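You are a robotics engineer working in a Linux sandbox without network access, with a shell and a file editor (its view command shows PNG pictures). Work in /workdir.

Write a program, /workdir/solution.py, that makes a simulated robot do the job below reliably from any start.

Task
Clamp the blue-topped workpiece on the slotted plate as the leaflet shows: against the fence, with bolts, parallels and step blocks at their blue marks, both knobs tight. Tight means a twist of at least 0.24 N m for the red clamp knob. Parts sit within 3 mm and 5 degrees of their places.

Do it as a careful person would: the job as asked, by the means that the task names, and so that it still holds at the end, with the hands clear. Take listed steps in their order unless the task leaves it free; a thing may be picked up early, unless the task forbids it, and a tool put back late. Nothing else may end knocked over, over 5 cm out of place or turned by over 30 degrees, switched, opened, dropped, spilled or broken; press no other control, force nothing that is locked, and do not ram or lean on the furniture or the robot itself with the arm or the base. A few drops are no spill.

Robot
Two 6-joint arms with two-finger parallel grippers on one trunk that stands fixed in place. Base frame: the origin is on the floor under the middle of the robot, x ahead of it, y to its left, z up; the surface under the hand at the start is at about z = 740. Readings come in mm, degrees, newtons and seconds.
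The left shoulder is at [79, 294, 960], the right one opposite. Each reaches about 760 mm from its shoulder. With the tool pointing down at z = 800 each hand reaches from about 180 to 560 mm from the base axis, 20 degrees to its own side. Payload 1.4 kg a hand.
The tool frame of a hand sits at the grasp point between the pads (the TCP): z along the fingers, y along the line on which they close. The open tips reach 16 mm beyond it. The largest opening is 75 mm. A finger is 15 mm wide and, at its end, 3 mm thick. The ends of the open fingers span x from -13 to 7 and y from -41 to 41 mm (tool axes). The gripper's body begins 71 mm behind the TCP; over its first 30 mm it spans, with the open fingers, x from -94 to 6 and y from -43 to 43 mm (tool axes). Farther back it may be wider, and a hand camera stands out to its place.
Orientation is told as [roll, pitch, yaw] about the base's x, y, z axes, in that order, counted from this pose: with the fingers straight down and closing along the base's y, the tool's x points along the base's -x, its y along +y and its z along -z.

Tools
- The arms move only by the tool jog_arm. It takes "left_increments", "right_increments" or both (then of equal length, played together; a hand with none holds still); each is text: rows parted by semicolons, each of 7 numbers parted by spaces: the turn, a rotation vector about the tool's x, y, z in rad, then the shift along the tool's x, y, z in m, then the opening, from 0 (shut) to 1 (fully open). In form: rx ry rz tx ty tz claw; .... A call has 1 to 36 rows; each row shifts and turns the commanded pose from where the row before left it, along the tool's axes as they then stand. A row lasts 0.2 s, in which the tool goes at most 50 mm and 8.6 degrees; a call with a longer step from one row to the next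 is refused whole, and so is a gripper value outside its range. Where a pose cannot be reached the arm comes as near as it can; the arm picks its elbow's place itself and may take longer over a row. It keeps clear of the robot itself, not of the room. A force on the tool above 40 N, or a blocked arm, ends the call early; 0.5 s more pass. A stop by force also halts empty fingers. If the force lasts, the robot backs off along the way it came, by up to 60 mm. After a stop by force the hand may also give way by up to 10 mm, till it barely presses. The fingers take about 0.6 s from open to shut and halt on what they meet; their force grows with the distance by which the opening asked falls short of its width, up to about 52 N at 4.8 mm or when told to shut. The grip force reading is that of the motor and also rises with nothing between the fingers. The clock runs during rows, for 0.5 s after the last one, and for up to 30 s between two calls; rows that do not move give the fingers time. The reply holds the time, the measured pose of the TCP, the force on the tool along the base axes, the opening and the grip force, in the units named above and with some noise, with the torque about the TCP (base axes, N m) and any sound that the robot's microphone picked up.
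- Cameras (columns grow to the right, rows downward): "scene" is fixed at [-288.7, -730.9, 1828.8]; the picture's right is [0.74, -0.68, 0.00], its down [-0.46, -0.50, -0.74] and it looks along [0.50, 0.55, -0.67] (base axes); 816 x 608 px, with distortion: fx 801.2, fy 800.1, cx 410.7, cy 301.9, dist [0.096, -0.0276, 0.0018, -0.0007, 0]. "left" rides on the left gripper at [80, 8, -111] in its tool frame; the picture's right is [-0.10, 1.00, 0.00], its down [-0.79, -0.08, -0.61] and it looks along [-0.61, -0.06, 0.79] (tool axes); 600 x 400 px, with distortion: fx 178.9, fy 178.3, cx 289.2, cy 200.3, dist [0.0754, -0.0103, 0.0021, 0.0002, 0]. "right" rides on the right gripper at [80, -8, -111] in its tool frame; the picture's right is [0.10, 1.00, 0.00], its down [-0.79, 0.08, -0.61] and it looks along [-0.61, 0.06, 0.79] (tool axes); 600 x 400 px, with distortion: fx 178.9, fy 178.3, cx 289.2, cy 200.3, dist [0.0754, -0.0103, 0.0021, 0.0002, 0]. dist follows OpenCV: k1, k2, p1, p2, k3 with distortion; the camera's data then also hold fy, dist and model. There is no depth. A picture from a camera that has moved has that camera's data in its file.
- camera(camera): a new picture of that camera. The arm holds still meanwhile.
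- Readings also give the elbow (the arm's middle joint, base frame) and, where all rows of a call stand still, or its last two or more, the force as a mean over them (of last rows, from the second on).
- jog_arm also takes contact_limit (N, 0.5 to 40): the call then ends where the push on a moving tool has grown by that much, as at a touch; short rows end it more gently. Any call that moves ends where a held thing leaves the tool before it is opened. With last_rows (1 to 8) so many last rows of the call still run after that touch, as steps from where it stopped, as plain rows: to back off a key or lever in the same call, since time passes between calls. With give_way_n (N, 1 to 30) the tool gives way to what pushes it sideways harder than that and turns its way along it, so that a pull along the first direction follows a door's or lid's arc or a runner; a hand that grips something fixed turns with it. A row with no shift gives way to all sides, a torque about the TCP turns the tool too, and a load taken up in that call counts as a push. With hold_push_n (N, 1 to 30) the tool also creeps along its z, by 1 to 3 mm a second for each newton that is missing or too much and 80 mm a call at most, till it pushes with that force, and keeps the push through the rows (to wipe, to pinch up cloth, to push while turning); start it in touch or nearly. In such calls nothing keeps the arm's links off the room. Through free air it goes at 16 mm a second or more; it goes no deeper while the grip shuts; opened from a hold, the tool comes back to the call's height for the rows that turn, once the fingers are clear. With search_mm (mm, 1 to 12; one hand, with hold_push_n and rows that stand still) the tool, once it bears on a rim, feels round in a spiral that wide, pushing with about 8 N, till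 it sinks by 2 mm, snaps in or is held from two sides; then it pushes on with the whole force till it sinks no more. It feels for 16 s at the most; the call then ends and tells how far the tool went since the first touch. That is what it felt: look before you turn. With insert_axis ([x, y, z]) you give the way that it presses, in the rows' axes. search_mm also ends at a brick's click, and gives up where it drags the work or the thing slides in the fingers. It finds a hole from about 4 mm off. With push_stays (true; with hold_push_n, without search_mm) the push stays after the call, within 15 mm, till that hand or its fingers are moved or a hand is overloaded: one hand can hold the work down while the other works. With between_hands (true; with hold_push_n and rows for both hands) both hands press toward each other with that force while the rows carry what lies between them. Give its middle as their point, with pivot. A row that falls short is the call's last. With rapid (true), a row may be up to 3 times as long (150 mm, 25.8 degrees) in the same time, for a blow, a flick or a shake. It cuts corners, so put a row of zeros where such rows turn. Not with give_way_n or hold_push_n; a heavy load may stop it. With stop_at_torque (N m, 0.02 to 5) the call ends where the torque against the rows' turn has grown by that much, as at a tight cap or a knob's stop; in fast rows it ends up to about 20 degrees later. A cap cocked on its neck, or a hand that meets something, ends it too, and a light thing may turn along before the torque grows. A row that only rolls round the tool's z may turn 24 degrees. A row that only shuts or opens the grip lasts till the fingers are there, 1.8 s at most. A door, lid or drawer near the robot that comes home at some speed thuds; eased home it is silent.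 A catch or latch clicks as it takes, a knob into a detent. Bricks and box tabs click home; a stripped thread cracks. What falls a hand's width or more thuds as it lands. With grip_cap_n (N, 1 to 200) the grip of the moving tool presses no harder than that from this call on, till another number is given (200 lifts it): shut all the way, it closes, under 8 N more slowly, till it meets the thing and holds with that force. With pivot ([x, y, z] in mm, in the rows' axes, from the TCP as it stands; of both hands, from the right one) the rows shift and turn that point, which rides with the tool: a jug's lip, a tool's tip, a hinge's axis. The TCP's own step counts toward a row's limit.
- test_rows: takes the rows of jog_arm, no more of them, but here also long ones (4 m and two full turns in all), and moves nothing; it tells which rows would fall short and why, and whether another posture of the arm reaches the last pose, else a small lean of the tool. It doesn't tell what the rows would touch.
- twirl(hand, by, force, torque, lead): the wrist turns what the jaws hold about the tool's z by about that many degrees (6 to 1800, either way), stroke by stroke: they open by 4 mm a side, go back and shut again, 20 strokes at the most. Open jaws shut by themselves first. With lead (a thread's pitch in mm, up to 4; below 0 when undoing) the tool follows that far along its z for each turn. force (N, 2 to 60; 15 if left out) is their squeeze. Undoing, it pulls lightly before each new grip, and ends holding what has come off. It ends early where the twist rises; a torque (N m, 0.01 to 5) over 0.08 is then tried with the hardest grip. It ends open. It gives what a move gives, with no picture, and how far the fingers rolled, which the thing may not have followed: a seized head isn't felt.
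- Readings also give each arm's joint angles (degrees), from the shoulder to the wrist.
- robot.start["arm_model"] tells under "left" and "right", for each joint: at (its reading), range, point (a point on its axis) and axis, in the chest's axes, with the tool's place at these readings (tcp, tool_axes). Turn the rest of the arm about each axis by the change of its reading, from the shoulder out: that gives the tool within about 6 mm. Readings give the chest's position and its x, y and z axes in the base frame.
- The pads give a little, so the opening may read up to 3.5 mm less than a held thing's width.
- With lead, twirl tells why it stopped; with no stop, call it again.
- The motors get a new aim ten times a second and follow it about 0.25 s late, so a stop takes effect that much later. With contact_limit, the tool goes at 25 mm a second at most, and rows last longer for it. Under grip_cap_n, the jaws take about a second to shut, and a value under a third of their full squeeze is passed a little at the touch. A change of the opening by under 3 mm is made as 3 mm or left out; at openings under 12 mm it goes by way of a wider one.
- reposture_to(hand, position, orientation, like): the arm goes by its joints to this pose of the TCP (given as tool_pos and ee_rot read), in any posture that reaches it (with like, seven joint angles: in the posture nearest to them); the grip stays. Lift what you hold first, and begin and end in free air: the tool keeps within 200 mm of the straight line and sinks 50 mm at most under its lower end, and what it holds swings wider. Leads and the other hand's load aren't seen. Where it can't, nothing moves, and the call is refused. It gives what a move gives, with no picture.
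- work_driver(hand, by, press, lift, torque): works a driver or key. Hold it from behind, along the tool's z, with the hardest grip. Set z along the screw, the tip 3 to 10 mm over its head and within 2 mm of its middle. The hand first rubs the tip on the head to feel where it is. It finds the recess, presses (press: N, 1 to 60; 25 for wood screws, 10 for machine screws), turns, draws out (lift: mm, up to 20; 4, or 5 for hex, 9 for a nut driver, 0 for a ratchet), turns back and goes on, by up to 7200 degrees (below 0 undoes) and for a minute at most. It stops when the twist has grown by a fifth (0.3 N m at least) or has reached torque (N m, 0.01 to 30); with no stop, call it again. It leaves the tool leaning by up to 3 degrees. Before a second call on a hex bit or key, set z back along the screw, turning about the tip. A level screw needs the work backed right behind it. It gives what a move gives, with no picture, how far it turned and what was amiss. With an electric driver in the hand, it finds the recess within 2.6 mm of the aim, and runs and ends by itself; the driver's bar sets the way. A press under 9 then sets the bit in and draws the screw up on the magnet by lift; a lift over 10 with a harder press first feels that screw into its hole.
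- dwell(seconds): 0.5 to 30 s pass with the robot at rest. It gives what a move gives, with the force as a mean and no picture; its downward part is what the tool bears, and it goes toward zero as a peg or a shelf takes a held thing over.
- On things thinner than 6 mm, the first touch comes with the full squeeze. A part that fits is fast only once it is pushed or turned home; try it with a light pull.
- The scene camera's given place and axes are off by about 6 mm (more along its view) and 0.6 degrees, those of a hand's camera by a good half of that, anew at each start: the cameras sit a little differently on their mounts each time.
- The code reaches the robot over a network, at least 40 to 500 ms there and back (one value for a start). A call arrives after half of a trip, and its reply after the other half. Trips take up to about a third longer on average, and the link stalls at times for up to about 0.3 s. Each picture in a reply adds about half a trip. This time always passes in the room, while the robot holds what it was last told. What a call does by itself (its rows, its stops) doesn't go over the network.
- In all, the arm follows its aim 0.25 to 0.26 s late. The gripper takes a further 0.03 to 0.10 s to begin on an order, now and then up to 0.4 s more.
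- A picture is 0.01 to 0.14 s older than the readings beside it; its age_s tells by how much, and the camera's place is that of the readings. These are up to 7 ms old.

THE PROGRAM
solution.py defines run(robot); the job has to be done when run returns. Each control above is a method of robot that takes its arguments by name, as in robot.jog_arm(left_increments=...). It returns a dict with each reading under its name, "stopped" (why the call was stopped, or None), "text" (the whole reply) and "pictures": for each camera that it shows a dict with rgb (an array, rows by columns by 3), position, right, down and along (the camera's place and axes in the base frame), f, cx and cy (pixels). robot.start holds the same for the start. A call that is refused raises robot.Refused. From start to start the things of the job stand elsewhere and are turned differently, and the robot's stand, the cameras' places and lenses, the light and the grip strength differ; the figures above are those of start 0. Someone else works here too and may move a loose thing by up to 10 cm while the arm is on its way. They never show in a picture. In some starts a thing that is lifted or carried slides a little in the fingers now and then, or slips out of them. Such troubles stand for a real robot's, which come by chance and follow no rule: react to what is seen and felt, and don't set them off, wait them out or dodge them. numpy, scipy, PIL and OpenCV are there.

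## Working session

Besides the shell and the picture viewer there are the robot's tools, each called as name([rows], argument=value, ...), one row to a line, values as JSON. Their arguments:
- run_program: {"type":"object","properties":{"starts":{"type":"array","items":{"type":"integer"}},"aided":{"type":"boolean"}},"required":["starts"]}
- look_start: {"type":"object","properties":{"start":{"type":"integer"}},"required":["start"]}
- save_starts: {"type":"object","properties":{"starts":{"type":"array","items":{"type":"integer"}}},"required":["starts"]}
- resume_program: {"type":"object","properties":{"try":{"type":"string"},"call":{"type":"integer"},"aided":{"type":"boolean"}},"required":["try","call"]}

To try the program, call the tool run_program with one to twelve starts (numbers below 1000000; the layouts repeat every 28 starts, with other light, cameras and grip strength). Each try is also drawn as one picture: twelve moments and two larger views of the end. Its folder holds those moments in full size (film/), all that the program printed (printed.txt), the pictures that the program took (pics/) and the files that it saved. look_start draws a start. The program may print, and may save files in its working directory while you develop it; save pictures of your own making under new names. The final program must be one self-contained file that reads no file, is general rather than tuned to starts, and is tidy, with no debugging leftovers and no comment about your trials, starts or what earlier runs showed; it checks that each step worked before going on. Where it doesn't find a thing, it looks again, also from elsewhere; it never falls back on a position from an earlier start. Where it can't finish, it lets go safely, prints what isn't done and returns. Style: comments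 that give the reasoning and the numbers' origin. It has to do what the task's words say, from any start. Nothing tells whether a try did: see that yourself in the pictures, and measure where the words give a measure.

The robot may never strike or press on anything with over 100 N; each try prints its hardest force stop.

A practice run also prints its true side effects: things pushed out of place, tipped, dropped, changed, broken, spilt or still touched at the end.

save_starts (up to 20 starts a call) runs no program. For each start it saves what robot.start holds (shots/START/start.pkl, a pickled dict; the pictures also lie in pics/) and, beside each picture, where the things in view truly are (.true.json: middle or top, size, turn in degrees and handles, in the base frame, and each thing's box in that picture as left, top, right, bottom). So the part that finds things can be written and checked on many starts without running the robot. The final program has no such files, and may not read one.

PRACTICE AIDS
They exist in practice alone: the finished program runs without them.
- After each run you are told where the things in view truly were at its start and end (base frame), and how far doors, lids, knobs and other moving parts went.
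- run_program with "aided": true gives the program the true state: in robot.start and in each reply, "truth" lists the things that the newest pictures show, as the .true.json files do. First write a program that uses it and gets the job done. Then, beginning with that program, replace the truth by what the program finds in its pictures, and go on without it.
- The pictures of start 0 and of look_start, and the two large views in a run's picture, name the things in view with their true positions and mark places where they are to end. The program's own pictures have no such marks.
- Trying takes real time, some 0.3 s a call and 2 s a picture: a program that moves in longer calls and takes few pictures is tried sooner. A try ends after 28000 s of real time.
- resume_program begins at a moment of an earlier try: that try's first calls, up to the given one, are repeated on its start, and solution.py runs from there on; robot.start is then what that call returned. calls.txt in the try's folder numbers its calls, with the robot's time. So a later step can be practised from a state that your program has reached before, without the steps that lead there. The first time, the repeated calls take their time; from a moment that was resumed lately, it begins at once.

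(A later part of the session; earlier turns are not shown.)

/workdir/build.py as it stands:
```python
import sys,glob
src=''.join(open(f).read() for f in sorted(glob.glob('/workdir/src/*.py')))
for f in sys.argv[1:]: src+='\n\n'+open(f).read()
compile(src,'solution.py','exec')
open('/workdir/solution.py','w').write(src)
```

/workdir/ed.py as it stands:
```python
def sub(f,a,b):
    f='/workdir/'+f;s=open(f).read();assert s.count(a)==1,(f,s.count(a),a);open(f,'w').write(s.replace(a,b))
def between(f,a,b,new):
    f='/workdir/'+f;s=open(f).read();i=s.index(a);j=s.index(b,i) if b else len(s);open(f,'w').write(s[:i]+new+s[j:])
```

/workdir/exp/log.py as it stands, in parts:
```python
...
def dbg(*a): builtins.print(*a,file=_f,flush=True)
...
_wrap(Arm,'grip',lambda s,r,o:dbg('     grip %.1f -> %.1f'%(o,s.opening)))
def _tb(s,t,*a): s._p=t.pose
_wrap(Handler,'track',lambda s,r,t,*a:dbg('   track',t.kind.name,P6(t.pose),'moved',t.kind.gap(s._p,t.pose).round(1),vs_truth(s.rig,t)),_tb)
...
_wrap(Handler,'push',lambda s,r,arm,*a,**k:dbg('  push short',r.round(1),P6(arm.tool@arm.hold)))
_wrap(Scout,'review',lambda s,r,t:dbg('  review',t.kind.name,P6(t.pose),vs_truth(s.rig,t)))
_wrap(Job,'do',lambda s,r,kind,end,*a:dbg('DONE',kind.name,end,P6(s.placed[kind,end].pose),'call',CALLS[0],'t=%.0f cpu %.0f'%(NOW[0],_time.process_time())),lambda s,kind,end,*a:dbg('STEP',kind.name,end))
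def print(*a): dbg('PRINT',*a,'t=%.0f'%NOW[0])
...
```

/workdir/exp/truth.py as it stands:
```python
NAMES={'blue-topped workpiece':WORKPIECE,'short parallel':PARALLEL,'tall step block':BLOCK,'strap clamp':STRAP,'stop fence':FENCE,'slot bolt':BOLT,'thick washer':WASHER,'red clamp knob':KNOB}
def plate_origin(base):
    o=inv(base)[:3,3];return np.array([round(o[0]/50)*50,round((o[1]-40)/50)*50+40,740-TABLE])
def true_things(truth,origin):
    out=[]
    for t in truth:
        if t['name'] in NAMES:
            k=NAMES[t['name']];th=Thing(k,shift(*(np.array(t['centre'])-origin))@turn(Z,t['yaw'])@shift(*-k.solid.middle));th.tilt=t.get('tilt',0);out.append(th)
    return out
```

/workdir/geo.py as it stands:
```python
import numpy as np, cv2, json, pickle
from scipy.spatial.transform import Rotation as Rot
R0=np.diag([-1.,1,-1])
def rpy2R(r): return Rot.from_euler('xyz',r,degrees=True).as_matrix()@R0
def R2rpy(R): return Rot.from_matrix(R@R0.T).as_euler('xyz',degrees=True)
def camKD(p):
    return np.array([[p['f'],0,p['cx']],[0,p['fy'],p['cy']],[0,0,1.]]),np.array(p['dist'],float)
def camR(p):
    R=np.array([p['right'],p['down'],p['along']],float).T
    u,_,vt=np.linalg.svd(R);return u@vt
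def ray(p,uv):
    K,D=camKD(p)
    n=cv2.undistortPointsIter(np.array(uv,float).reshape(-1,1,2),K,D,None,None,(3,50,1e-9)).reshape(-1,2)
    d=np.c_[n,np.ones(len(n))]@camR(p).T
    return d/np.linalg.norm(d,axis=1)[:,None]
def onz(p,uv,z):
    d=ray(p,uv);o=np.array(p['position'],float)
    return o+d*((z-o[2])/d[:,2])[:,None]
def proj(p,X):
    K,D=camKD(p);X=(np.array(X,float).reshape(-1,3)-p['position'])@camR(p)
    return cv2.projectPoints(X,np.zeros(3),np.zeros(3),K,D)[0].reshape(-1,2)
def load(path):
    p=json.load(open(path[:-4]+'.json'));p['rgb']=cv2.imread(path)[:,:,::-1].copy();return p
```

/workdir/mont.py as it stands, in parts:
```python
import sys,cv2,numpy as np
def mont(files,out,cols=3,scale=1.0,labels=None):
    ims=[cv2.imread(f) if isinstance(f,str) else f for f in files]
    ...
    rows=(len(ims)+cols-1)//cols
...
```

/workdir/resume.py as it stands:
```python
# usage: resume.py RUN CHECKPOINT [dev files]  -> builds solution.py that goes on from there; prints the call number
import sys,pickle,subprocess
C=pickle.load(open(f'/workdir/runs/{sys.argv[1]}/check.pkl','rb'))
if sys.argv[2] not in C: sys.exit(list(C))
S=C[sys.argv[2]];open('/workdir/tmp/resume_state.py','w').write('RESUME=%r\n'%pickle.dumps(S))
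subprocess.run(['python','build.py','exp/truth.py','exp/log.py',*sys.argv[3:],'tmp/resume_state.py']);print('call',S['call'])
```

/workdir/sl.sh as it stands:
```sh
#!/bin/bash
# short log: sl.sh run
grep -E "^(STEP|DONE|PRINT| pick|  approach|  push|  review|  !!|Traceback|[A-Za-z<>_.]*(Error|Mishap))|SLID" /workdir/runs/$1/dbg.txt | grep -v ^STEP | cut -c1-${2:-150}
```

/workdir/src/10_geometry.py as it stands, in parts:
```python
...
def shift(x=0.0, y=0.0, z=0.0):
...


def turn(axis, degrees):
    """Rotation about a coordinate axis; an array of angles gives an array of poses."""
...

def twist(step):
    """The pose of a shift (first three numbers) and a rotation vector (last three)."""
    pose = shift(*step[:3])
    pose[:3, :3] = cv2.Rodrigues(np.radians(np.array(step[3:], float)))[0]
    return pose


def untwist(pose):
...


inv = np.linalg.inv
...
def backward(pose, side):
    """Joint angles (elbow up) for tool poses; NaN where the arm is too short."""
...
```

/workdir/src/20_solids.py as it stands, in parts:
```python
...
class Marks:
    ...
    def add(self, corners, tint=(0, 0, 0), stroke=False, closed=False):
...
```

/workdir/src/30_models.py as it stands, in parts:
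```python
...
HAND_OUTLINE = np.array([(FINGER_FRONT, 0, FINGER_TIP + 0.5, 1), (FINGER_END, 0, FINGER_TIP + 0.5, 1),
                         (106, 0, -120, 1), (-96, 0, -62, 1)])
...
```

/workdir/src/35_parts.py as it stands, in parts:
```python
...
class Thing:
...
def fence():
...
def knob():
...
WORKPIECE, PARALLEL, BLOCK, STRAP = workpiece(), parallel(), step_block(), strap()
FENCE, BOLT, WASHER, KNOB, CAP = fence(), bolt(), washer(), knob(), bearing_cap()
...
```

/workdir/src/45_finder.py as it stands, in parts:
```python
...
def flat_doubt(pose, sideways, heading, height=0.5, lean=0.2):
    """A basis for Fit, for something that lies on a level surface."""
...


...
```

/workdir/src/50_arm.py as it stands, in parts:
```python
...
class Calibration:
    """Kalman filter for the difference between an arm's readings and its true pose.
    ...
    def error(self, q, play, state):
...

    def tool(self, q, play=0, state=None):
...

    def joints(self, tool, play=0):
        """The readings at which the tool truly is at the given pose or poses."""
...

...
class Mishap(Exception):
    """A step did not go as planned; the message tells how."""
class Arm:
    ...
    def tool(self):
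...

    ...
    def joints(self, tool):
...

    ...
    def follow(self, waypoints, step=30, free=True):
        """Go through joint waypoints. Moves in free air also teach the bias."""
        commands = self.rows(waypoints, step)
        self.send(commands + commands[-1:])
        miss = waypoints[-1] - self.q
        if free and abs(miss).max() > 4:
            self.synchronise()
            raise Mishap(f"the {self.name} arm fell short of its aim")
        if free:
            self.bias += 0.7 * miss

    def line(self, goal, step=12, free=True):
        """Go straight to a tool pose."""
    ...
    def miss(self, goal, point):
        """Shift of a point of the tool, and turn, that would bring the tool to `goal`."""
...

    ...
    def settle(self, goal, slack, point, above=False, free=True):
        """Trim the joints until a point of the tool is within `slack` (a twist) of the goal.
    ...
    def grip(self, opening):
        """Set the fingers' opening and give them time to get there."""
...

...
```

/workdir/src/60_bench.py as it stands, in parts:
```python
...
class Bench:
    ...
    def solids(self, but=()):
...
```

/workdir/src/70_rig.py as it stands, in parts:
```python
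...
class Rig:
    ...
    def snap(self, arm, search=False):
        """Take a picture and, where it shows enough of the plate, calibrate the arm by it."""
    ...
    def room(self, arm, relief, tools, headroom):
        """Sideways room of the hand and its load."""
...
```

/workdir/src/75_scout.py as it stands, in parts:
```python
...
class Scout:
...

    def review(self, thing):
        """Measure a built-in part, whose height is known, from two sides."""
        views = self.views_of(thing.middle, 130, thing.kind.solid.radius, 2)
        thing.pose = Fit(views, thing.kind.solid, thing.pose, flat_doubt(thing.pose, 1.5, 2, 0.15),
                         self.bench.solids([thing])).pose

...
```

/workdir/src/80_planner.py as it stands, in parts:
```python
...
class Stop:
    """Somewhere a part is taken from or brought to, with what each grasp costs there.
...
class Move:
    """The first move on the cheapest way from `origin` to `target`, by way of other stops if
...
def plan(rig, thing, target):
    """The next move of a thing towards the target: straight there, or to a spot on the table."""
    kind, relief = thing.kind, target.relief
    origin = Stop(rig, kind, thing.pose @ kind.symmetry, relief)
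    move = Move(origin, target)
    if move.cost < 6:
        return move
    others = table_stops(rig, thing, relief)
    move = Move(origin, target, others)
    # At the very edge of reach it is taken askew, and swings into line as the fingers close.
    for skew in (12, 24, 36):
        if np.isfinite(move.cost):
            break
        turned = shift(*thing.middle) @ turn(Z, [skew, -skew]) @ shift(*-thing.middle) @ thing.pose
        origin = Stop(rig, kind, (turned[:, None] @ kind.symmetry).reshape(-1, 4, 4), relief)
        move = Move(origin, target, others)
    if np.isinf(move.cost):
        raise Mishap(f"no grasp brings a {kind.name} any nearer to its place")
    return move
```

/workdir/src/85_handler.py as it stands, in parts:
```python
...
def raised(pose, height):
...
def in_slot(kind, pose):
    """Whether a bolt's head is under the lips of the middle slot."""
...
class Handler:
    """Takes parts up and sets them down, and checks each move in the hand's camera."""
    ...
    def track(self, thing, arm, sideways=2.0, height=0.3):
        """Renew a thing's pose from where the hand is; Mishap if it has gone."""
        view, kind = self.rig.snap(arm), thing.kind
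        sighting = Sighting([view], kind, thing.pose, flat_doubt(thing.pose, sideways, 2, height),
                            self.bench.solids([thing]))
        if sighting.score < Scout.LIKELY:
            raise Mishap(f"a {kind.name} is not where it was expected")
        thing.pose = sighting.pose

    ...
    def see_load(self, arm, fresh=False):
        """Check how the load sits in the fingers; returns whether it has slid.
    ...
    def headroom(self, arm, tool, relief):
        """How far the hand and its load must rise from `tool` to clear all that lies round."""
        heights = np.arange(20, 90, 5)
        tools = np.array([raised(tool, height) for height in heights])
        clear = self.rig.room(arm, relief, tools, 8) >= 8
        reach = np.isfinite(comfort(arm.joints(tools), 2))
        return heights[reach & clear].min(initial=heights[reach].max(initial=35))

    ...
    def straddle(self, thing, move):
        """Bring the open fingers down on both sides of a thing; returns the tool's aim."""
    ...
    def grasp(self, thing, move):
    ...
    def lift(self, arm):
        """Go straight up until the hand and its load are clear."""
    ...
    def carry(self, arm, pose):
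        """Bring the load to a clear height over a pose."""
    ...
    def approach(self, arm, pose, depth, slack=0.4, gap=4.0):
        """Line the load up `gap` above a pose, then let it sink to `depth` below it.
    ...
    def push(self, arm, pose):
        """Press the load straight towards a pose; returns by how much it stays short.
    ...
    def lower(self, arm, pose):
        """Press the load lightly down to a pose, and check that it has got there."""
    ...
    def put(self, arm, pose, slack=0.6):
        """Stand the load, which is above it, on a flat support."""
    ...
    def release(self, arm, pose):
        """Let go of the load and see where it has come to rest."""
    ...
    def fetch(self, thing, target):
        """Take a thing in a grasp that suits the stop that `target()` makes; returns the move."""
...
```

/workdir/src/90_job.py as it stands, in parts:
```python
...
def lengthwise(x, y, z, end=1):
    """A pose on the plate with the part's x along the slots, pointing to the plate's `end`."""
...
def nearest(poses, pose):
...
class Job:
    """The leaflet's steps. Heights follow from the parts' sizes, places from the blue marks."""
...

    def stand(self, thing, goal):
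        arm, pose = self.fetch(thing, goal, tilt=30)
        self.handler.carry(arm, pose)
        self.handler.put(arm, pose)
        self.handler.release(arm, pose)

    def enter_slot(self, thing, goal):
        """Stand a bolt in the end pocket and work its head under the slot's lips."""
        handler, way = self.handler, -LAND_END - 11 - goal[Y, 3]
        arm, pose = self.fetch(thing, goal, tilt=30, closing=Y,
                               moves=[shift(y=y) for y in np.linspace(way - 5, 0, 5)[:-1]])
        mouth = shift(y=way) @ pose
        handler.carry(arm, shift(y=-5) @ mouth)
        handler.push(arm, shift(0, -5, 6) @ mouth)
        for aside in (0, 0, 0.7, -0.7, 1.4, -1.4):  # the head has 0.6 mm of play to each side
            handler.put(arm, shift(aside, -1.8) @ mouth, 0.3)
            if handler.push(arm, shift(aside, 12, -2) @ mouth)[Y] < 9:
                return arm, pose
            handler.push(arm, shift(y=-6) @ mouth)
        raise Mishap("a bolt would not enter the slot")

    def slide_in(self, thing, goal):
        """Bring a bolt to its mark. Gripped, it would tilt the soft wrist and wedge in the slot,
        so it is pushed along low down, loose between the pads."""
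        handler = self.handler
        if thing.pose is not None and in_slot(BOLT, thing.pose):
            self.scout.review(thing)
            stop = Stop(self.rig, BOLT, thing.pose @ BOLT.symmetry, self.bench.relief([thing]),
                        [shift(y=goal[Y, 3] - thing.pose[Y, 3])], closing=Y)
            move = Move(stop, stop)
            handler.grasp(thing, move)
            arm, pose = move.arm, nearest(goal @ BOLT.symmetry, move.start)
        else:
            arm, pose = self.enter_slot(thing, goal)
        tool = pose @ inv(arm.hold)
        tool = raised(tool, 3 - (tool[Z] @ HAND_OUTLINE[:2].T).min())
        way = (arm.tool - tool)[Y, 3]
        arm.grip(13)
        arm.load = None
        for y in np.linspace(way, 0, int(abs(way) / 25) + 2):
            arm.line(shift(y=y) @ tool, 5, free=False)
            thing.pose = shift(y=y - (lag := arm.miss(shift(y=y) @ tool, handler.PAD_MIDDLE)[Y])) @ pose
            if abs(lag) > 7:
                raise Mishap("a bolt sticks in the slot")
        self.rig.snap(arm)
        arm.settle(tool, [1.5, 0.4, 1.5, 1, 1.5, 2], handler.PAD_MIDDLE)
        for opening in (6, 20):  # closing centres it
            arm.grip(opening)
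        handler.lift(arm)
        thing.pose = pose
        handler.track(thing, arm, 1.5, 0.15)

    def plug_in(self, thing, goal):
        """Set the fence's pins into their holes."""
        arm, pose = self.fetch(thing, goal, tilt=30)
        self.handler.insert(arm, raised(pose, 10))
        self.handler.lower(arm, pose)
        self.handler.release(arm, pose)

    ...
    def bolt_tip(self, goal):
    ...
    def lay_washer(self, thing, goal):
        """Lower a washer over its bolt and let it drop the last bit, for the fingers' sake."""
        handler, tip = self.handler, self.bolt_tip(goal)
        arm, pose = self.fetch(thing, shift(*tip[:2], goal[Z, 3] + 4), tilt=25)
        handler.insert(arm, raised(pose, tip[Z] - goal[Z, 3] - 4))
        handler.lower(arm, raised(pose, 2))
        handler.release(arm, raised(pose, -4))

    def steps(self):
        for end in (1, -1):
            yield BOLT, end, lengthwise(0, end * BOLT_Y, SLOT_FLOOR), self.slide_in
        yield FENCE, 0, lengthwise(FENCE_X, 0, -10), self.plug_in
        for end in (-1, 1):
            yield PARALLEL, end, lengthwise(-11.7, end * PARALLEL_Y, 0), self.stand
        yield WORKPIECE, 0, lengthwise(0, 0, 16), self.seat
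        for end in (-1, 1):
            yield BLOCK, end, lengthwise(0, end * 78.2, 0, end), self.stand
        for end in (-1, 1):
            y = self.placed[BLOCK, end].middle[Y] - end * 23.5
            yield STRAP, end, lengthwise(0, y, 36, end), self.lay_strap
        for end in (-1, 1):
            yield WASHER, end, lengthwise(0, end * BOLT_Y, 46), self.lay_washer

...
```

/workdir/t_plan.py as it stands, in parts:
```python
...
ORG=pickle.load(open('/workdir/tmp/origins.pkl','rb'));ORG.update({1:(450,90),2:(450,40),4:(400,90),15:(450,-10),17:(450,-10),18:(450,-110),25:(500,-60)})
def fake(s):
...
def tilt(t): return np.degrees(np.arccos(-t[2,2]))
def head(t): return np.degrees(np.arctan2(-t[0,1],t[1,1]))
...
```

```bash
cd /workdir && ./sl.sh 022_start0 135
```

```text
 pick bolt right cost 1.7 w 8 tilt 15 q [ 9. 53. 73. 41. 91. 10.] hold [   6.    0.   31. -119. -119.   16.] to (0.0 43.0 -13.5 yaw 90.
   see_load SLID (128.6 -267.5 22.5 yaw 86.8 tilt 0.6) err [ 0.  -0.4  1.5] yaw -0 T1
  push short [1.4 1.  2.4] (-1.4 -119.0 -9.9 yaw 89.9 tilt 0.6)
  approach ->-0.5 (0.1 -114.7 -14.0 yaw 90.6 tilt 0.7) F [-0.9, -2.6, 1.9]
  push short [-1.8  2.1 -1.9] (1.8 -103.1 -13.6 yaw 89.7 tilt 0.1)
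  review bolt (-0.2 43.2 -13.6 yaw 89.9 tilt 0.2) err [0.7 0.3 0.4] yaw 1
DONE bolt 1 (-0.2 43.2 -13.6 yaw 89.9 tilt 0.2) call 115 t=223 cpu 25
 pick bolt right cost 1.4 w 8 tilt 7 q [ 0. 59. 61. 54. 89.  2.] hold [   4.    0.   32. -123. -123.    8.] to (0.0 -43.0 -13.5 yaw 90.
   see_load SLID (123.9 -331.9 26.9 yaw 86.9 tilt 2.1) err [-0.3 -1.1  0.9] yaw -0 T1
   see_load SLID (0.3 -116.2 13.4 yaw 90.3 tilt 0.4) err [ 0.3 -1.5 -0.6] yaw 0 T2
  push short [0.4 0.1 1.8] (-0.4 -118.1 -9.3 yaw 89.9 tilt 0.0)
  approach ->1.1 (-1.1 -115.6 -12.4 yaw 90.2 tilt 0.8) F [-0.4, -0.7, 1.0]
  push short [ 4.1 11.4 -1.9] (-4.1 -112.4 -13.6 yaw 89.8 tilt 1.8)
  push short [ 1.6 -1.7 -1.6] (-1.6 -117.3 -11.9 yaw 90.0 tilt 0.3)
  approach ->-0.4 (1.3 -114.2 -13.9 yaw 89.4 tilt 0.5) F [-2.0, -2.3, 2.2]
  push short [-0.2  7.6 -1.6] (0.2 -108.6 -13.9 yaw 89.5 tilt 0.9)
PRINT bolt: a bolt sticks in the slot t=363
  review bolt (0.1 -97.9 -13.6 yaw 90.0 tilt 0.2) err [-0.   0.   0.4] yaw 0
 pick bolt right cost 1.3 w 8 tilt 8 q [33. 46. 84. 45. 92. 31.] hold [   7.   -0.   32.  123. -123.   -8.] to (0.1 -97.9 -13.6 yaw -90
DONE bolt -1 (0.5 -43.4 -13.5 yaw -90.1 tilt 0.0) call 236 t=418 cpu 29
 pick fence right cost 2.0 w 14 tilt 15 q [20. 53. 74. 39. 87. -4.] hold [ -1.  -0.  34. 178.   0. -23.] to (32.0 0.0 -10.0 yaw -90.0 t
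   see_load SLID (105.5 -168.5 14.4 yaw -156.3 tilt 3.3) err [ 0.6  0.4 -0.6] yaw -0 T2
  approach ->-1.7 (31.7 -0.1 -1.7 yaw -89.6 tilt 0.2) F [-0.6, -0.6, -0.7]
  push short [-0.6 -0.9 -3.6] (32.6 0.9 -5.4 yaw -89.8 tilt 0.3)
  push short [-0.4 -0.8 -3.1] (32.4 0.8 -9.9 yaw -90.0 tilt 0.2)
DONE fence 0 (32.4 -0.9 -10.0 yaw -89.9 tilt 0.0) call 273 t=477 cpu 32
 pick parallel left cost 4.8 w 10 tilt 0 q [ 16.  21. 138.  19.  89.  -2.] hold [   0.   -0.   17.  127. -127.   -0.] to (-125.0 20.0 -
  approach ->0.0 (-124.9 20.9 -30.0 yaw -179.9 tilt 0.3) F [-1.7, 1.2, 3.8]
 pick parallel right cost 3.3 w 10 tilt 22 q [ 54.  36. 111.  17.  75. -36.] hold [ -18.   -0.   31. -115. -115.   23.] to (-11.7 -20.0
  approach ->0.1 (-11.1 -19.0 0.1 yaw 89.9 tilt 0.4) F [-0.4, -0.7, 1.4]
DONE parallel -1 (-11.3 -19.2 -0.0 yaw 90.0 tilt 0.0) call 324 t=587 cpu 38
 pick parallel left cost 3.6 w 10 tilt 22 q [ -7.  23. 132.  23.  67. -89.] hold [ -18.   -0.   31. -115. -115.   23.] to (-11.7 20.0 0
  approach ->-0.0 (-10.7 18.9 -0.0 yaw 89.9 tilt 0.5) F [-1.3, 1.6, 2.6]
DONE parallel 1 (-11.8 19.3 -0.0 yaw 89.9 tilt 0.0) call 348 t=638 cpu 40
 pick workpiece left cost 2.1 w 50 tilt 0 q [  6.   9. 150.  19.  89. -77.] hold [   0.    0.   30.   -0. -180.   -0.] to (-1.3 0.0 16.
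   see_load SLID (-138.0 283.1 26.5 yaw -83.4 tilt 0.4) err [0.9 1.2 0.5] yaw 1
   see_load SLID (-0.5 0.9 33.9 yaw -88.9 tilt 1.6) err [ 0.5  0.6 -0.1] yaw 1
   see_load SLID (-2.6 -0.7 33.1 yaw -90.8 tilt 1.6) err [0.6 0.1 0.1] yaw 0 T2
   see_load SLID (1.9 -0.5 26.4 yaw -90.0 tilt 1.1) err [ 0.7 -0.5 -1.6] yaw -0 T1
  approach ->9.6 (2.0 -2.4 25.6 yaw -90.0 tilt 0.9) F [-4.0, 4.1, 7.9]
PRINT workpiece: a workpiece met something before it was down t=702
 pick workpiece left cost 1.9 w 50 tilt 0 q [ 47.  35. 109.  34.  88.  17.] hold [   0.    0.   30.   -0. -180.   -0.] to (-1.3 0.0 16.
   see_load SLID (-126.1 14.6 24.1 yaw -30.5 tilt 0.9) err [-1.  -0.2  1.1] yaw -1
   see_load SLID (1.1 -1.0 32.4 yaw -89.7 tilt 1.2) err [-0.  -0.2 -0.6] yaw 0
  approach ->0.0 (-0.9 -0.3 16.0 yaw -89.7 tilt 0.3) F [-4.1, 3.7, 1.0]
 pick workpiece left cost 3.1 w 64 tilt 7 q [ 39.  44.  84.  45.  83. -51.] hold [ -4.  -7.  14. 180.   0. -12.] to (0.0 0.0 16.0 yaw 9
DONE workpiece 0 (0.4 -0.6 15.9 yaw 90.3 tilt 0.0) call 435 t=793 cpu 47
 pick step block left cost 1.7 w 25 tilt 8 q [ 18.  65.  53.  62.  96. 101.] hold [   3.    0.   23.   -0. -173.   -0.] to (0.0 -78.2 0
   see_load SLID (-0.7 -77.9 -0.0 yaw -90.0 tilt 0.2) err [-0.7 -0.  -0.5] yaw 0
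  approach ->-0.1 (-0.4 -78.0 -0.1 yaw -90.3 tilt 0.2) F [1.6, -2.3, 0.8]
DONE step block -1 (-0.5 -77.9 -0.0 yaw -90.0 tilt 0.0) call 472 t=858 cpu 51
 pick step block left cost 5.9 w 27 tilt 30 q [ -8.  66.  49.  42.  67. -45.] hold [  11.    9.   37.  110. -110.  -30.] to (-125.0 -12
  approach ->0.5 (-124.9 -119.2 -29.5 yaw 179.9 tilt 0.2) F [-0.5, 2.5, 1.2]
 pick step block left cost 1.2 w 25 tilt 0 q [57. 52. 80. 46. 89. 57.] hold [ 14.   0.  -5.  -0. -90.  -0.] to (-0.0 100.7 22.5 yaw -0.
   see_load SLID (-147.1 -116.9 41.3 yaw 141.3 tilt 92.2) err [0.4 0.1 0.4] yaw 0 T2
   see_load SLID (-2.1 101.9 38.8 yaw 141.9 tilt 90.5) err [ 0.2 -0.6 -1.4] yaw -0 T2
  approach ->-0.4 (0.3 100.1 22.1 yaw -82.7 tilt 89.8) F [-0.6, 0.8, 1.5]
  review step block (0.3 100.3 22.4 yaw 87.1 tilt 90.1) err [ 0.1 -0.2  0.4] yaw -0
DONE step block 1 (0.3 100.3 22.4 yaw 87.1 tilt 90.1) call 532 t=989 cpu 58
  review bolt (0.8 -43.5 -13.6 yaw -89.9 tilt 0.1) err [ 0.8 -0.4  0.4] yaw 0
 pick strap left cost 2.0 w 24 tilt 0 q [ 15.  60.  64.  54.  89. -80.] hold [  -4.    0.   20.   -0. -180.   -0.] to (0.0 -54.4 36.0 y
  approach ->-2.1 (0.0 -50.7 62.3 yaw -90.1 tilt 0.0) F [-4.0, 4.0, -1.1]
  push short [-0.4  0.4 -1.9] (1.2 -51.8 57.3 yaw -90.1 tilt 0.2)
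  push short [-0.2 -0.1 -0.7] (1.0 -51.3 40.7 yaw -89.9 tilt 0.1)
   see_load SLID (1.5 -56.4 41.0 yaw -90.0 tilt 5.7) err [-0.5 -0.9 -0. ] yaw -0 T1
  approach ->1.6 (0.9 -55.0 37.6 yaw -90.6 tilt 3.9) F [-3.2, 3.8, -0.3]
DONE strap -1 (1.0 -53.8 36.0 yaw -90.3 tilt 0.0) call 594 t=1088 cpu 62
  review bolt (-0.5 43.1 -13.6 yaw 90.0 tilt 0.1) err [0.5 0.1 0.4] yaw 1
 pick strap left cost 1.5 w 24 tilt 0 q [ -1.  33. 117.  28.  89.  97.] hold [  -2.   -0.   17. -180.   -0.   -0.] to (0.0 54.3 36.0 ya
  approach ->-3.0 (-0.8 51.7 61.4 yaw 90.3 tilt 0.4) F [-3.4, 2.1, -0.7]
  push short [-1.5  1.1 -2. ] (1.0 50.3 57.4 yaw 90.1 tilt 0.5)
  push short [-0.9  1.5 -2.9] (0.4 49.8 42.9 yaw 89.9 tilt 0.5)
  approach ->-0.4 (-0.0 54.1 35.6 yaw 90.4 tilt 0.8) F [-4.7, 3.8, 0.8]
DONE strap 1 (0.5 54.7 36.0 yaw 90.0 tilt 0.0) call 634 t=1163 cpu 66
  review bolt (0.8 -43.6 -13.7 yaw -89.9 tilt 0.2) err [-0.2 -0.5  0.3] yaw 0
 pick washer right cost 2.7 w 22 tilt 0 q [ 21.  34. 112.  36.  88. -68.] hold [   0.    0.   13.   -0. -180.   -0.] to (0.8 -43.4 50.0
  approach ->-0.1 (1.4 -42.9 64.2 yaw -59.8 tilt 0.5) F [-0.7, -0.5, 0.8]
  push short [-0.8 -3.7 -8.4] (1.6 -39.7 63.8 yaw -59.8 tilt 0.7)
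  approach ->-4.7 (0.7 -44.4 59.7 yaw -60.3 tilt 0.4) F [-3.6, -3.5, 0.4]
  push short [-1.1  1.7  0.6] (1.9 -45.1 54.8 yaw -60.3 tilt 0.5)
  push short [-0.6 -1.8 -0.5] (1.4 -41.6 49.5 yaw -60.0 tilt 0.1)
DONE washer -1 (0.7 -43.6 46.0 yaw -60.0 tilt 0.0) call 683 t=1251 cpu 69
  review bolt (-0.3 43.1 -13.7 yaw 89.9 tilt 0.1) err [-0.3  0.2  0.3] yaw 1
 pick washer right cost 3.3 w 22 tilt 15 q [  2.  26. 125.  16.  90.   4.] hold [-1.  0. 11.  0. 15.  0.] to (-0.4 43.3 54.0 yaw -135.0
   see_load SLID (-21.2 -325.6 38.8 yaw 176.9 tilt 179.7) err [-0.2  0.4 -0.2] yaw -0 T2
  approach ->-0.4 (-0.8 42.8 68.0 yaw -135.4 tilt 179.7) F [0.8, 0.5, 1.8]
  push short [-0.5 -2.6 -7.6] (0.1 45.9 66.9 yaw -134.8 tilt 179.2)
  approach ->3.5 (0.9 44.1 71.8 yaw -135.3 tilt 179.6) F [-4.8, -4.3, -0.7]
  push short [-1.6 -0.4 -3.8] (1.2 43.6 63.1 yaw -135.2 tilt 179.5)
  push short [-2.2 -0.2 -4.9] (1.9 43.5 57.9 yaw -135.1 tilt 179.4)
DONE washer 1 (0.5 44.0 50.0 yaw -135.0 tilt 180.0) call 730 t=1338 cpu 72
```

```bash
cd /workdir && export OMP_NUM_THREADS=1 && cat > ql.py <<'E'
# ql.py run t0 t1 : fingertip position (approx, by the nearest snap's calibration), joint lag, force, torque
from dev import *
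L=pickle.load(open(f'/workdir/runs/{sys.argv[1]}/log.pkl','rb'));Q=L['q']
T=[float(l.split()[1]) for l in open(f'/workdir/runs/{sys.argv[1]}/calls.txt')]
for r in Q[(Q[:,0]>=float(sys.argv[2]))&(Q[:,0]<=float(sys.argv[3]))]:
    side=int(r[1]);s=min((s for s in L['snaps'] if (s['name']=='left')==(side>0)),key=lambda s:abs(s['q']-r[8:14]).max()+abs(T[min(s['call'],len(T))-1]-r[0])/50)
    m=Calibration(side);m.state[:6]=untwist(s['base']@m.ROUGH_PLATE);m.state[6:12]=backward(inv(s['base'])@s['tool'],side)-s['q']-m.error(s['q'],0,m.state*np.r_[np.ones(6),np.zeros(6),np.ones(21)])
    t=m.tool(r[8:14]);c=m.tool(r[2:8])
    print('%.0f'%r[0],'tip',(t@[0,0,16,1])[:3].round(1),'lag',(r[2:8]-r[8:14]).round(1),'F',r[14:17].round(0),'T',r[17:20],'w %.1f f %.0f'%tuple(r[20:22]))
E
python ql.py 022_start7 126 173; echo; python ql.py 022_start0 178 212
```

```text
127 tip [   3.8 -112.8    4.2] lag [ 0.1  0.4 -0.1 -0.   0.3 -0.1] F [-0. -0. -1.] T [ 0.04  0.   -0.04] w 6.4 f 60
128 tip [   3.1 -111.8    4.2] lag [-0.   0.4 -0.1  0.2  0.3  0.3] F [-0. -0.  0.] T [0.05 0.   0.06] w 6.4 f 60
129 tip [   2.2 -112.7    4.1] lag [ 0.1  0.4 -0.1  0.2  0.4  0.5] F [ 1.  1. -0.] T [ 0.02 -0.03  0.05] w 6.4 f 60
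130 tip [   2.3 -112.8    4.1] lag [ 0.1  0.4 -0.1  0.2  0.4  0.5] F [ 1.  0. -0.] T [ 0.03 -0.05  0.01] w 6.4 f 60
132 tip [  -0.2 -113.1    3.2] lag [-0.1  0.9 -0.1 -0.2  0.3  0.1] F [-1. -2.  1.] T [0.08 0.   0.07] w 6.4 f 61
134 tip [  -0.3 -101.9    2.9] lag [ 0.2  1.  -0.5 -0.3 -0.6  0.4] F [-4. -3.  0.] T [-0.1   0.02  0.06] w 6.4 f 60
136 tip [   0.5 -101.1    3. ] lag [ 0.2  1.1 -0.5 -0.1 -0.5  0.4] F [-2. -1.  2.] T [-0.13  0.02  0.04] w 13.4 f 0
136 tip [  -0.2 -103.4    3.7] lag [-0.3 -0.5 -0.2 -0.1 -0.5 -0.4] F [ 2.  2. -3.] T [ 0.02 -0.02 -0.05] w 13.4 f 0
138 tip [ -2.1 -87.    5.7] lag [ 0.8  0.9 -0.7 -0.8 -0.2  0.9] F [-5. -4.  1.] T [ 0.07 -0.04  0.03] w 13.4 f 1
142 tip [ -2.5 -89.6  76.6] lag [ 0.2 -0.6 -0.5  0.1 -0.1  0.3] F [ 0. -1. -2.] T [-0.01 -0.07  0.02] w 13.4 f 0
144 tip [ 40.  -91.4  50.9] lag [-0.1  1.3  0.9 -1.4  0.4 -0. ] F [-1. -1.  3.] T [0.04 0.08 0.05] w 13.4 f 0
149 tip [ -6.4 -53.6  41.1] lag [ 0.2  0.8  0.5 -0.5 -0.3 -0.4] F [ 1. -1.  2.] T [-0.08 -0.01 -0.06] w 13.4 f 0
151 tip [ -7.8 -53.5  39.8] lag [ 0.   0.8  0.3 -0.4 -0.4 -0.4] F [-1. -2.  2.] T [-0.06 -0.02 -0.03] w 24.3 f 0
156 tip [  3.7 -90.6  24.9] lag [-0.4  0.4  0.7 -0.5  0.4  0.1] F [2. 2. 2.] T [0.01 0.08 0.1 ] w 24.3 f 0
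157 tip [  3.7 -96.1  26.6] lag [-0.1 -0.8  0.2  0.1  0.6 -0.4] F [ 4.  2. -1.] T [ 0.05 -0.02 -0.02] w 24.3 f 0
158 tip [  3.1 -94.7  26.8] lag [ 0.3 -1.   0.2 -0.7  0.5 -0.3] F [-1.  0. -2.] T [0.05 0.04 0.01] w 24.3 f 0
160 tip [  4.6 -93.   28. ] lag [ 0.5 -0.9  0.2 -0.6  0.5 -0.4] F [ 3.  1. -1.] T [ 0.05  0.03 -0.01] w 24.3 f 0
161 tip [  4.5 -90.   29. ] lag [ 0.2 -0.8  0.2 -0.5 -0.2 -0.2] F [ 2.  1. -1.] T [-0.02  0.    0.01] w 24.3 f 0
163 tip [  5.9 -91.2   6. ] lag [ 0.1  0.9  0.4 -0.6  0.1  0.2] F [ 1. -0.  2.] T [0.01 0.05 0.03] w 24.3 f 0
164 tip [  5.  -91.9   2.9] lag [ 0.1  0.9  0.3 -0.4  0.6  0.2] F [ 0. -1.  1.] T [0.   0.02 0.03] w 24.3 f 0
165 tip [  4.3 -91.8   2.2] lag [ 0.1  0.8  0.3 -0.4  0.3  0.1] F [-0. -1.  1.] T [0.01 0.01 0.06] w 6.4 f 60
166 tip [  4.4 -92.    1.9] lag [ 0.1  0.7  0.3 -0.5  0.4  0.2] F [-1. -2.  2.] T [-0.02 -0.06  0.01] w 13.4 f 0
167 tip [  4.5 -91.5   5.2] lag [-0.1 -0.1 -0.2 -0.2  0.4  0.4] F [-3. -1. -1.] T [0.01 0.03 0.03] w 13.4 f 0
170 tip [  6.5 -72.8   7.8] lag [ 0.6  0.9 -0.2 -0.5  0.1  0.6] F [-4. -3.  1.] T [ 0.06 -0.04  0.04] w 13.4 f 0
172 tip [  5.3 -70.8   8.7] lag [ 1.5  1.  -0.3 -3.  -3.8  1.8] F [-3. -8.  2.] T [0.09 0.01 0.08] w 13.8 f 2

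179 tip [   1.4 -102.1    1.9] lag [ 0.4  0.7 -0.8 -0.2 -0.2  0.3] F [-5. -4.  1.] T [-0.05  0.    0.08] w 12.6 f 0
181 tip [   1.8 -101.9    4.7] lag [ 0.2 -1.2  0.2  0.4 -0.3 -0.3] F [ 4.  2. -2.] T [-0.05 -0.06  0.  ] w 12.6 f 0
183 tip [  2.8 -77.3   7.6] lag [ 0.4  0.7 -0.7  0.3  0.6  0.4] F [-4. -4.  0.] T [ 0.06 -0.01  0.09] w 12.6 f 0
186 tip [  3.5 -53.4   8.3] lag [ 0.2  0.6 -0.4  0.1  0.2  0.3] F [-4. -5.  1.] T [0.04 0.01 0.05] w 12.6 f 0
188 tip [  3.3 -29.5   7.7] lag [ 0.2  0.6 -0.6  0.2  0.2  0.3] F [-1. -2.  0.] T [0.02 0.02 0.05] w 12.6 f 0
190 tip [ 3.3 -5.5  7.8] lag [ 0.3  0.8 -0.9  0.4  0.3  0.3] F [-5. -8.  1.] T [-0.01  0.01  0.06] w 12.6 f 0
193 tip [ 3.6 19.2  8.3] lag [ 0.3  0.7 -0.6  0.3  0.2  0.1] F [-5. -6.  0.] T [ 0.05 -0.03  0.02] w 12.6 f 0
195 tip [ 3.  43.5  8.7] lag [ 0.2  0.9 -0.9  0.4  0.2  0.1] F [-6. -7.  0.] T [ 0.04 -0.03  0.07] w 12.6 f 0
197 tip [ 2.1 44.   5.8] lag [ 0.2  0.5 -0.2 -0.1 -0.2  0. ] F [-5. -8.  0.] T [ 0.   -0.01  0.04] w 12.6 f 0
198 tip [ 2.1 44.   5.8] lag [ 0.2  0.6 -0.3  0.3 -0.2  0.1] F [-1. -2.  1.] T [-0.02 -0.03  0.02] w 12.6 f 0
200 tip [ 0.2 43.1  5.4] lag [ 0.2  0.4  0.1 -0.1 -0.1  0.1] F [-5. -6. -0.] T [ 0.03 -0.02  0.03] w 12.6 f 0
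201 tip [ 0.2 43.1  5.5] lag [ 0.2  0.4  0.1 -0.1 -0.1  0.1] F [-3. -6. -0.] T [ 0.02 -0.04  0.01] w 7.2 f 10
203 tip [ 0.2 43.2  5.5] lag [ 0.2  0.4  0.1 -0.1 -0.1  0.1] F [-3. -6. -0.] T [0.05 0.01 0.04] w 20.1 f 0
206 tip [-1.1 43.1 70.7] lag [ 0.  -0.  -1.3  0.8 -0.1 -0. ] F [-3. -3. -2.] T [0.05 0.01 0.02] w 20.1 f 0
```

```bash
cd /workdir && export OMP_NUM_THREADS=1 && python - <<'E'
from ed import *
sub('src/10_geometry.py','''def twist(step):''','''def about(point, motion):
    """A motion carried out about a point rather than about the origin."""
    return shift(*point) @ motion @ shift(*-np.asarray(point))


def twist(step):''')
sub('src/80_planner.py',"turned = shift(*thing.middle) @ turn(Z, [skew, -skew]) @ shift(*-thing.middle) @ thing.pose","turned = about(thing.middle, turn(Z, [skew, -skew])) @ thing.pose")
sub('src/50_arm.py',"self.bias += 0.7 * miss","self.bias = (self.bias + 0.7 * miss).clip(-1.6, 1.6)")
sub('src/75_scout.py',"def review(self, thing):","def review(self, thing, sideways=1.5):")
sub('src/75_scout.py',"flat_doubt(thing.pose, 1.5, 2, 0.15),\n                         self.bench.solids([thing])).pose","\n                         flat_doubt(thing.pose, sideways, 2, 0.15), self.bench.solids([thing])).pose")
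sub('src/75_scout.py',"thing.pose, \n","thing.pose,\n")
sub('src/85_handler.py',"self.rig.room(arm, relief, tools, 8) >= 8","self.rig.room(arm, relief, tools, 8) >= 12")
f='src/90_job.py'
between(f,"    def stand(self","    def enter_slot",'''    def stand(self, thing, goal):
        """Stand a part on the plate or on the parallels, coming down well clear of the fence."""
        arm, pose = self.fetch(thing, goal, tilt=30)
        self.handler.carry(arm, shift(-4) @ pose)
        self.handler.push(arm, shift(-4, 0, 7) @ pose)
        self.handler.put(arm, pose)
        self.handler.release(arm, pose)

''')
between(f,"    def slide_in(self","    def plug_in(self",'''    def slide_in(self, thing, goal):
        """Bring a bolt to its mark. Gripped, it would tilt the soft wrist and wedge in the slot,
        so one open finger, leaning back, pushes it along with its very tip."""
        handler = self.handler
        if thing.pose is not None and in_slot(BOLT, thing.pose):
            self.scout.review(thing, 4)
            stop = Stop(self.rig, BOLT, thing.pose @ BOLT.symmetry, self.bench.relief([thing]),
                        [shift(y=goal[Y, 3] - thing.pose[Y, 3])], closing=Y)
            move = Move(stop, stop)
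            handler.grasp(thing, move)
            arm, pose = move.arm, nearest(goal @ BOLT.symmetry, move.start)
        else:
            arm, pose = self.enter_slot(thing, goal)
        tool = pose @ inv(arm.hold)
        tool = raised(tool, 3 - (tool[Z] @ HAND_OUTLINE[:2].T).min())
        way = (arm.tool - tool)[Y, 3]
        ahead = -np.sign(way) * 6  # at this opening the bolt trails the hand's middle by 6 mm
        arm.grip(20)
        arm.load, thing.pose = None, shift(y=way) @ pose
        leaning = about(goal[:3, 3] * [1, 1, 0], turn(X, 0.8 * ahead)) @ tool
        for y in np.linspace(way, ahead, int(abs(way) / 15) + 2):
            arm.line(shift(y=y) @ leaning, 5)
            lag = arm.miss(shift(y=y) @ leaning, handler.PAD_MIDDLE)[Y]
            thing.pose = shift(y=y - lag - ahead) @ pose
            if abs(lag) > 10:
                raise Mishap("a bolt sticks in the slot")
        arm.line(tool, 4)
        self.rig.snap(arm)
        arm.settle(tool, [1.5, 0.5, 2, 1, 1.5, 2], handler.PAD_MIDDLE)
        for opening in (6, 20):  # closing centres it
            arm.grip(opening)
        handler.lift(arm)
        thing.pose = pose
        handler.track(thing, arm, 1.5, 0.15)

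''')
sub(f,"handler.lower(arm, raised(pose, 2))","handler.push(arm, raised(pose, 0))")
sub(f,"handler.push(arm, raised(pose, 0))","handler.push(arm, pose)")
sub(f,"    def steps(self):",'''    def strokes(self, knob, axis):
        """The best grasp for winding a knob down its bolt, and how far it turns at a stroke."""
        relief, options = self.bench.relief([knob]), []
        for angle in (180, 135, 90, 45):  # the lobes repeat every 45 degrees
            moves = [raised(about(axis, turn(Z, -a)), z) for a in range(0, angle + 1, 45)
                     for z in (0, 50 - knob.pose[Z, 3])]
            stop = Stop(self.rig, KNOB, knob.pose @ KNOB.symmetry, relief, moves, tilt=15)
            move = Move(stop, stop)
            options.append((move.cost + 300 / angle, move, angle))
        return min(options, key=lambda option: option[0])[1:]

    def wind(self, arm, tool, axis, angle, sink, free=False):
        shares = np.linspace(0, 1, int(abs(angle) / 7.5) + 1)[1:]
        tools = np.array([raised(about(axis, turn(Z, -angle * s)), -sink * s) @ tool for s in shares])
        arm.follow(arm.joints(tools), 40, free)
        return tools[-1]

    def steps(self):''')
sub('exp/log.py',"lambda s,r,t:dbg('  review'","lambda s,r,t,*a:dbg('  review'")
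sub('exp/log.py',"def _tb(s,t,*a)","def _tb(s,t,*a,**k)")
E
cat > t_knob.py <<'E'
from t_plan import *
seen=set()
for s in range(28):
    if ORG[s] in seen: continue
    seen.add(ORG[s]);rig=fake(s);b=rig.bench;job=Job.__new__(Job);job.rig=rig;job.bench=b
    b.things=[Thing(WORKPIECE,lengthwise(0,0,16)),Thing(FENCE,lengthwise(32,0,-10))]
    for e in (1,-1): b.things+=[Thing(BLOCK,lengthwise(0,78*e,0,e)),Thing(STRAP,lengthwise(0,55*e,36,e)),Thing(BOLT,lengthwise(0,43*e,-13.5)),Thing(WASHER,shift(0,43*e,46))]
    out=[];t0=time.time()
    for e in (-1,1):
        k=Thing(KNOB,shift(0,43*e,63));b.things.append(k);m,a=job.strokes(k,k.pose[:3,3]);tl=m.start@inv(m.hold)
        out.append('%s %d cost %.1f tilt %.0f head %.0f hold %s'%(m.arm.name[0],a,m.cost,tilt(tl),head(tl),m.hold[:3,3].round()));k.pose=shift(0,43*e,50)
    print(ORG[s],'%.1fs'%(time.time()-t0),*out,sep=' | ')
E
python t_knob.py
```

```text
(400, 40) | 2.6s | r 180 cost 2.1 tilt 0 head 112 hold [-1. -0. 21.] | l 180 cost 1.6 tilt 0 head 68 hold [ 1. -0. 21.]
(450, 90) | 2.3s | l 180 cost 2.7 tilt 7 head 68 hold [ 0. -0. 20.] | l 180 cost 1.7 tilt 0 head 68 hold [-1. -0. 21.]
(450, 40) | 2.2s | r 180 cost 3.7 tilt 7 head 112 hold [ 0. -0. 20.] | l 180 cost 2.0 tilt 0 head 68 hold [-1. -0. 21.]
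(400, -10) | 2.4s | r 180 cost 1.7 tilt 0 head 113 hold [ 1. -0. 21.] | l 180 cost 1.8 tilt 0 head 68 hold [ 1. -0. 21.]
(400, 90) | 2.4s | l 180 cost 1.8 tilt 0 head 68 hold [ 1. -0. 21.] | l 180 cost 1.5 tilt 0 head 68 hold [-1. -0. 21.]
(500, -10) | 1.1s | r 90 cost 3.8 tilt 15 head 68 hold [ 1.  0. 19.] | l 135 cost 5.7 tilt 15 head 23 hold [ 1.  0. 19.]
(500, -60) | 1.3s | r 180 cost 3.2 tilt 7 head 112 hold [ 0. -0. 20.] | r 90 cost 6.1 tilt 22 head 68 hold [ 3.  0. 22.]
(500, 40) | 1.1s | r 90 cost 6.3 tilt 22 head 68 hold [ 3.  0. 22.] | l 135 cost 3.4 tilt 7 head 23 hold [ 0. -0. 20.]
(400, -60) | 2.2s | r 180 cost 1.6 tilt 0 head 112 hold [-1. -0. 21.] | r 180 cost 1.9 tilt 0 head 112 hold [-1. -0. 21.]
(450, -10) | 1.9s | r 180 cost 2.5 tilt 7 head 112 hold [ 0. -0. 20.] | l 180 cost 2.9 tilt 7 head 68 hold [ 0. -0. 20.]
(450, -110) | 2.3s | r 180 cost 1.7 tilt 0 head 112 hold [-1. -0. 21.] | r 180 cost 2.2 tilt 0 head 112 hold [-1. -0. 21.]
(350, -110) | 2.7s | r 180 cost 1.5 tilt 0 head 113 hold [ 1. -0. 21.] | r 180 cost 1.8 tilt 0 head 113 hold [ 1. -0. 21.]
(350, -10) | 2.9s | r 180 cost 1.9 tilt 0 head 113 hold [ 1. -0. 21.] | r 180 cost 2.0 tilt 0 head 158 hold [ 1. -0. 21.]
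(400, -110) | 2.4s | r 180 cost 1.5 tilt 0 head 112 hold [-1. -0. 21.] | r 180 cost 1.7 tilt 0 head 112 hold [-1. -0. 21.]
```

```bash
cd /workdir && export OMP_NUM_THREADS=1 && cat > exp/knob1.py <<'E'
def tz(): return [(t['centre'],t['yaw'],t.get('tilt',0)) for t in TRUTH['last'] if t['name'] in('red clamp knob','slot bolt') and t['centre'][2]>790]
def st(arm,tool,tag): dbg(tag,'call',CALLS[0],'miss',arm.miss(tool,Handler.PAD_MIDDLE).round(1),'F',arm.reply[arm.name+'_force'],'T',arm.reply[arm.name+'_wrist_torque'],'w',arm.opening,arm.reply[arm.name+'_gripper_force'])
def screw(self,thing,goal):
    h=self.handler;tip=self.bolt_tip(goal)
    arm,pose=self.fetch(thing,shift(*tip),tilt=15,moves=[about(tip,turn(Z,-a)) for a in(45,90)])
    h.carry(arm,pose);h.approach(arm,pose,3);h.push(arm,raised(pose,-6));h.see_load(arm);dbg('TZ',tz())
    tool=raised(pose,-6)@inv(arm.hold);st(arm,tool,'K pressed')
    for k in range(2):
        tool=self.wind(arm,tool,tip,45,0);st(arm,tool,'K turned');h.see_load(arm);dbg('TZ',tz())
    h.release(arm,arm.tool@arm.hold);dbg('TZ',tz())
    thing.pose=shift(*tip[:2],thing.pose[Z,3])@turn(Z,untwist(thing.pose)[5])
    move,angle=self.strokes(thing,tip);arm=move.arm
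    tool=h.straddle(thing,move);grasp=inv(thing.pose)@tool
    for k in range(30):
        arm.grip(27.5);st(arm,tool,'K grip')
        t=tool
        for j in range(2):
            t=self.wind(arm,t,tip,angle/2,0.3);st(arm,t,'K wound %d'%k)
            if abs(arm.miss(t,h.PAD_MIDDLE)[5])>4: return
        arm.grip(42)
        self.wind(arm,t,tip,-angle,0,True)
        z=thing.pose[Z,3];h.track(thing,arm,0.5,1.0);dbg('TZ',tz())
        tool=raised(tool,thing.pose[Z,3]-z)
        arm.settle(tool,[1,1,1.5,1.5,1.5,2],h.PAD_MIDDLE)
Job.steps=lambda self:[(KNOB,-1,shift(0,-43,50),functools.partial(screw,self))]
Job.check=lambda *a:None
E
python resume.py 022_start0 last exp/knob1.py
```

```text
call 730
```

resume_program(try="022_start0", call=730, aided=true)

```text
start 0: the program ran to its end; ended at 1743 s after 169 calls; force stops 0; side effects: mt knob0 is still touched; picture: runs/023_start0/film.png
truly, at the start (base frame, mm): stop fence middle [513.0, -128.0, 759.0], turned -157.0 degrees; blue-topped workpiece middle [262.0, 321.0, 750.0], turned 96.0 degrees; slot bolt middle [532.0, -226.0, 787.0], turned -93.0 degrees; short parallel middle [271.0, 242.0, 748.0], turned 72.0 degrees; tall step block middle [543.0, 124.0, 762.0], turned 83.0 degrees; strap clamp middle [409.0, 266.0, 745.0], turned -82.0 degrees; thick washer middle [382.0, -218.0, 759.0], turned -93.0 degrees; slot bolt middle [529.0, -294.0, 787.0], turned -93.0 degrees; short parallel middle [352.0, 281.0, 748.0], turned -173.0 degrees; tall step block middle [645.0, 345.0, 762.0], turned -131.0 degrees; strap clamp middle [538.0, 216.0, 745.0], turned -94.0 degrees; thick washer middle [379.0, -286.0, 759.0], turned -93.0 degrees; red clamp knob middle [253.0, -9.0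, 750.0], turned -31.0 degrees; red clamp knob middle [317.0, -272.0, 758.0], turned 178.0 degrees; short gib strip middle [273.0, -486.0, 751.0], turned 0.0 degrees; long gib strip middle [323.0, -498.0, 751.0], turned 0.0 degrees
truly, at the end (base frame, mm): stop fence middle [432.0, 40.0, 779.0], turned -90.0 degrees; blue-topped workpiece middle [400.0, 39.0, 796.0], turned 90.0 degrees; slot bolt middle [400.0, 83.0, 795.0], turned -91.0 degrees; short parallel middle [389.0, 21.0, 778.0], turned -90.0 degrees; tall step block middle [400.0, -38.0, 792.0], turned -90.0 degrees; strap clamp middle [400.0, 94.0, 811.0], turned 90.0 degrees; thick washer middle [400.0, -3.0, 818.0], turned 122.0 degrees; slot bolt middle [400.0, -2.0, 796.0], turned -95.0 degrees; short parallel middle [388.0, 59.0, 778.0], turned -90.0 degrees; tall step block middle [400.0, 118.0, 792.0], turned 90.0 degrees; strap clamp middle [400.0, -14.0, 811.0], turned -89.0 degrees; thick washer middle [399.0, 83.0, 818.0], turned -46.0 degrees; red clamp knob middle [400.0, -2.0, 830.0], turned -94.0 degrees; red clamp knob middle [317.0, -272.0, 758.0], turned 178.0 degrees; short gib strip middle [273.0, -486.0, 751.0], turned 0.0 degrees; long gib strip middle [323.0, -498.0, 751.0], turned 0.0 degrees
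f"the {self.name} arm fell short of its aim")
<run_path>.Mishap: the left arm fell short of its aim
```

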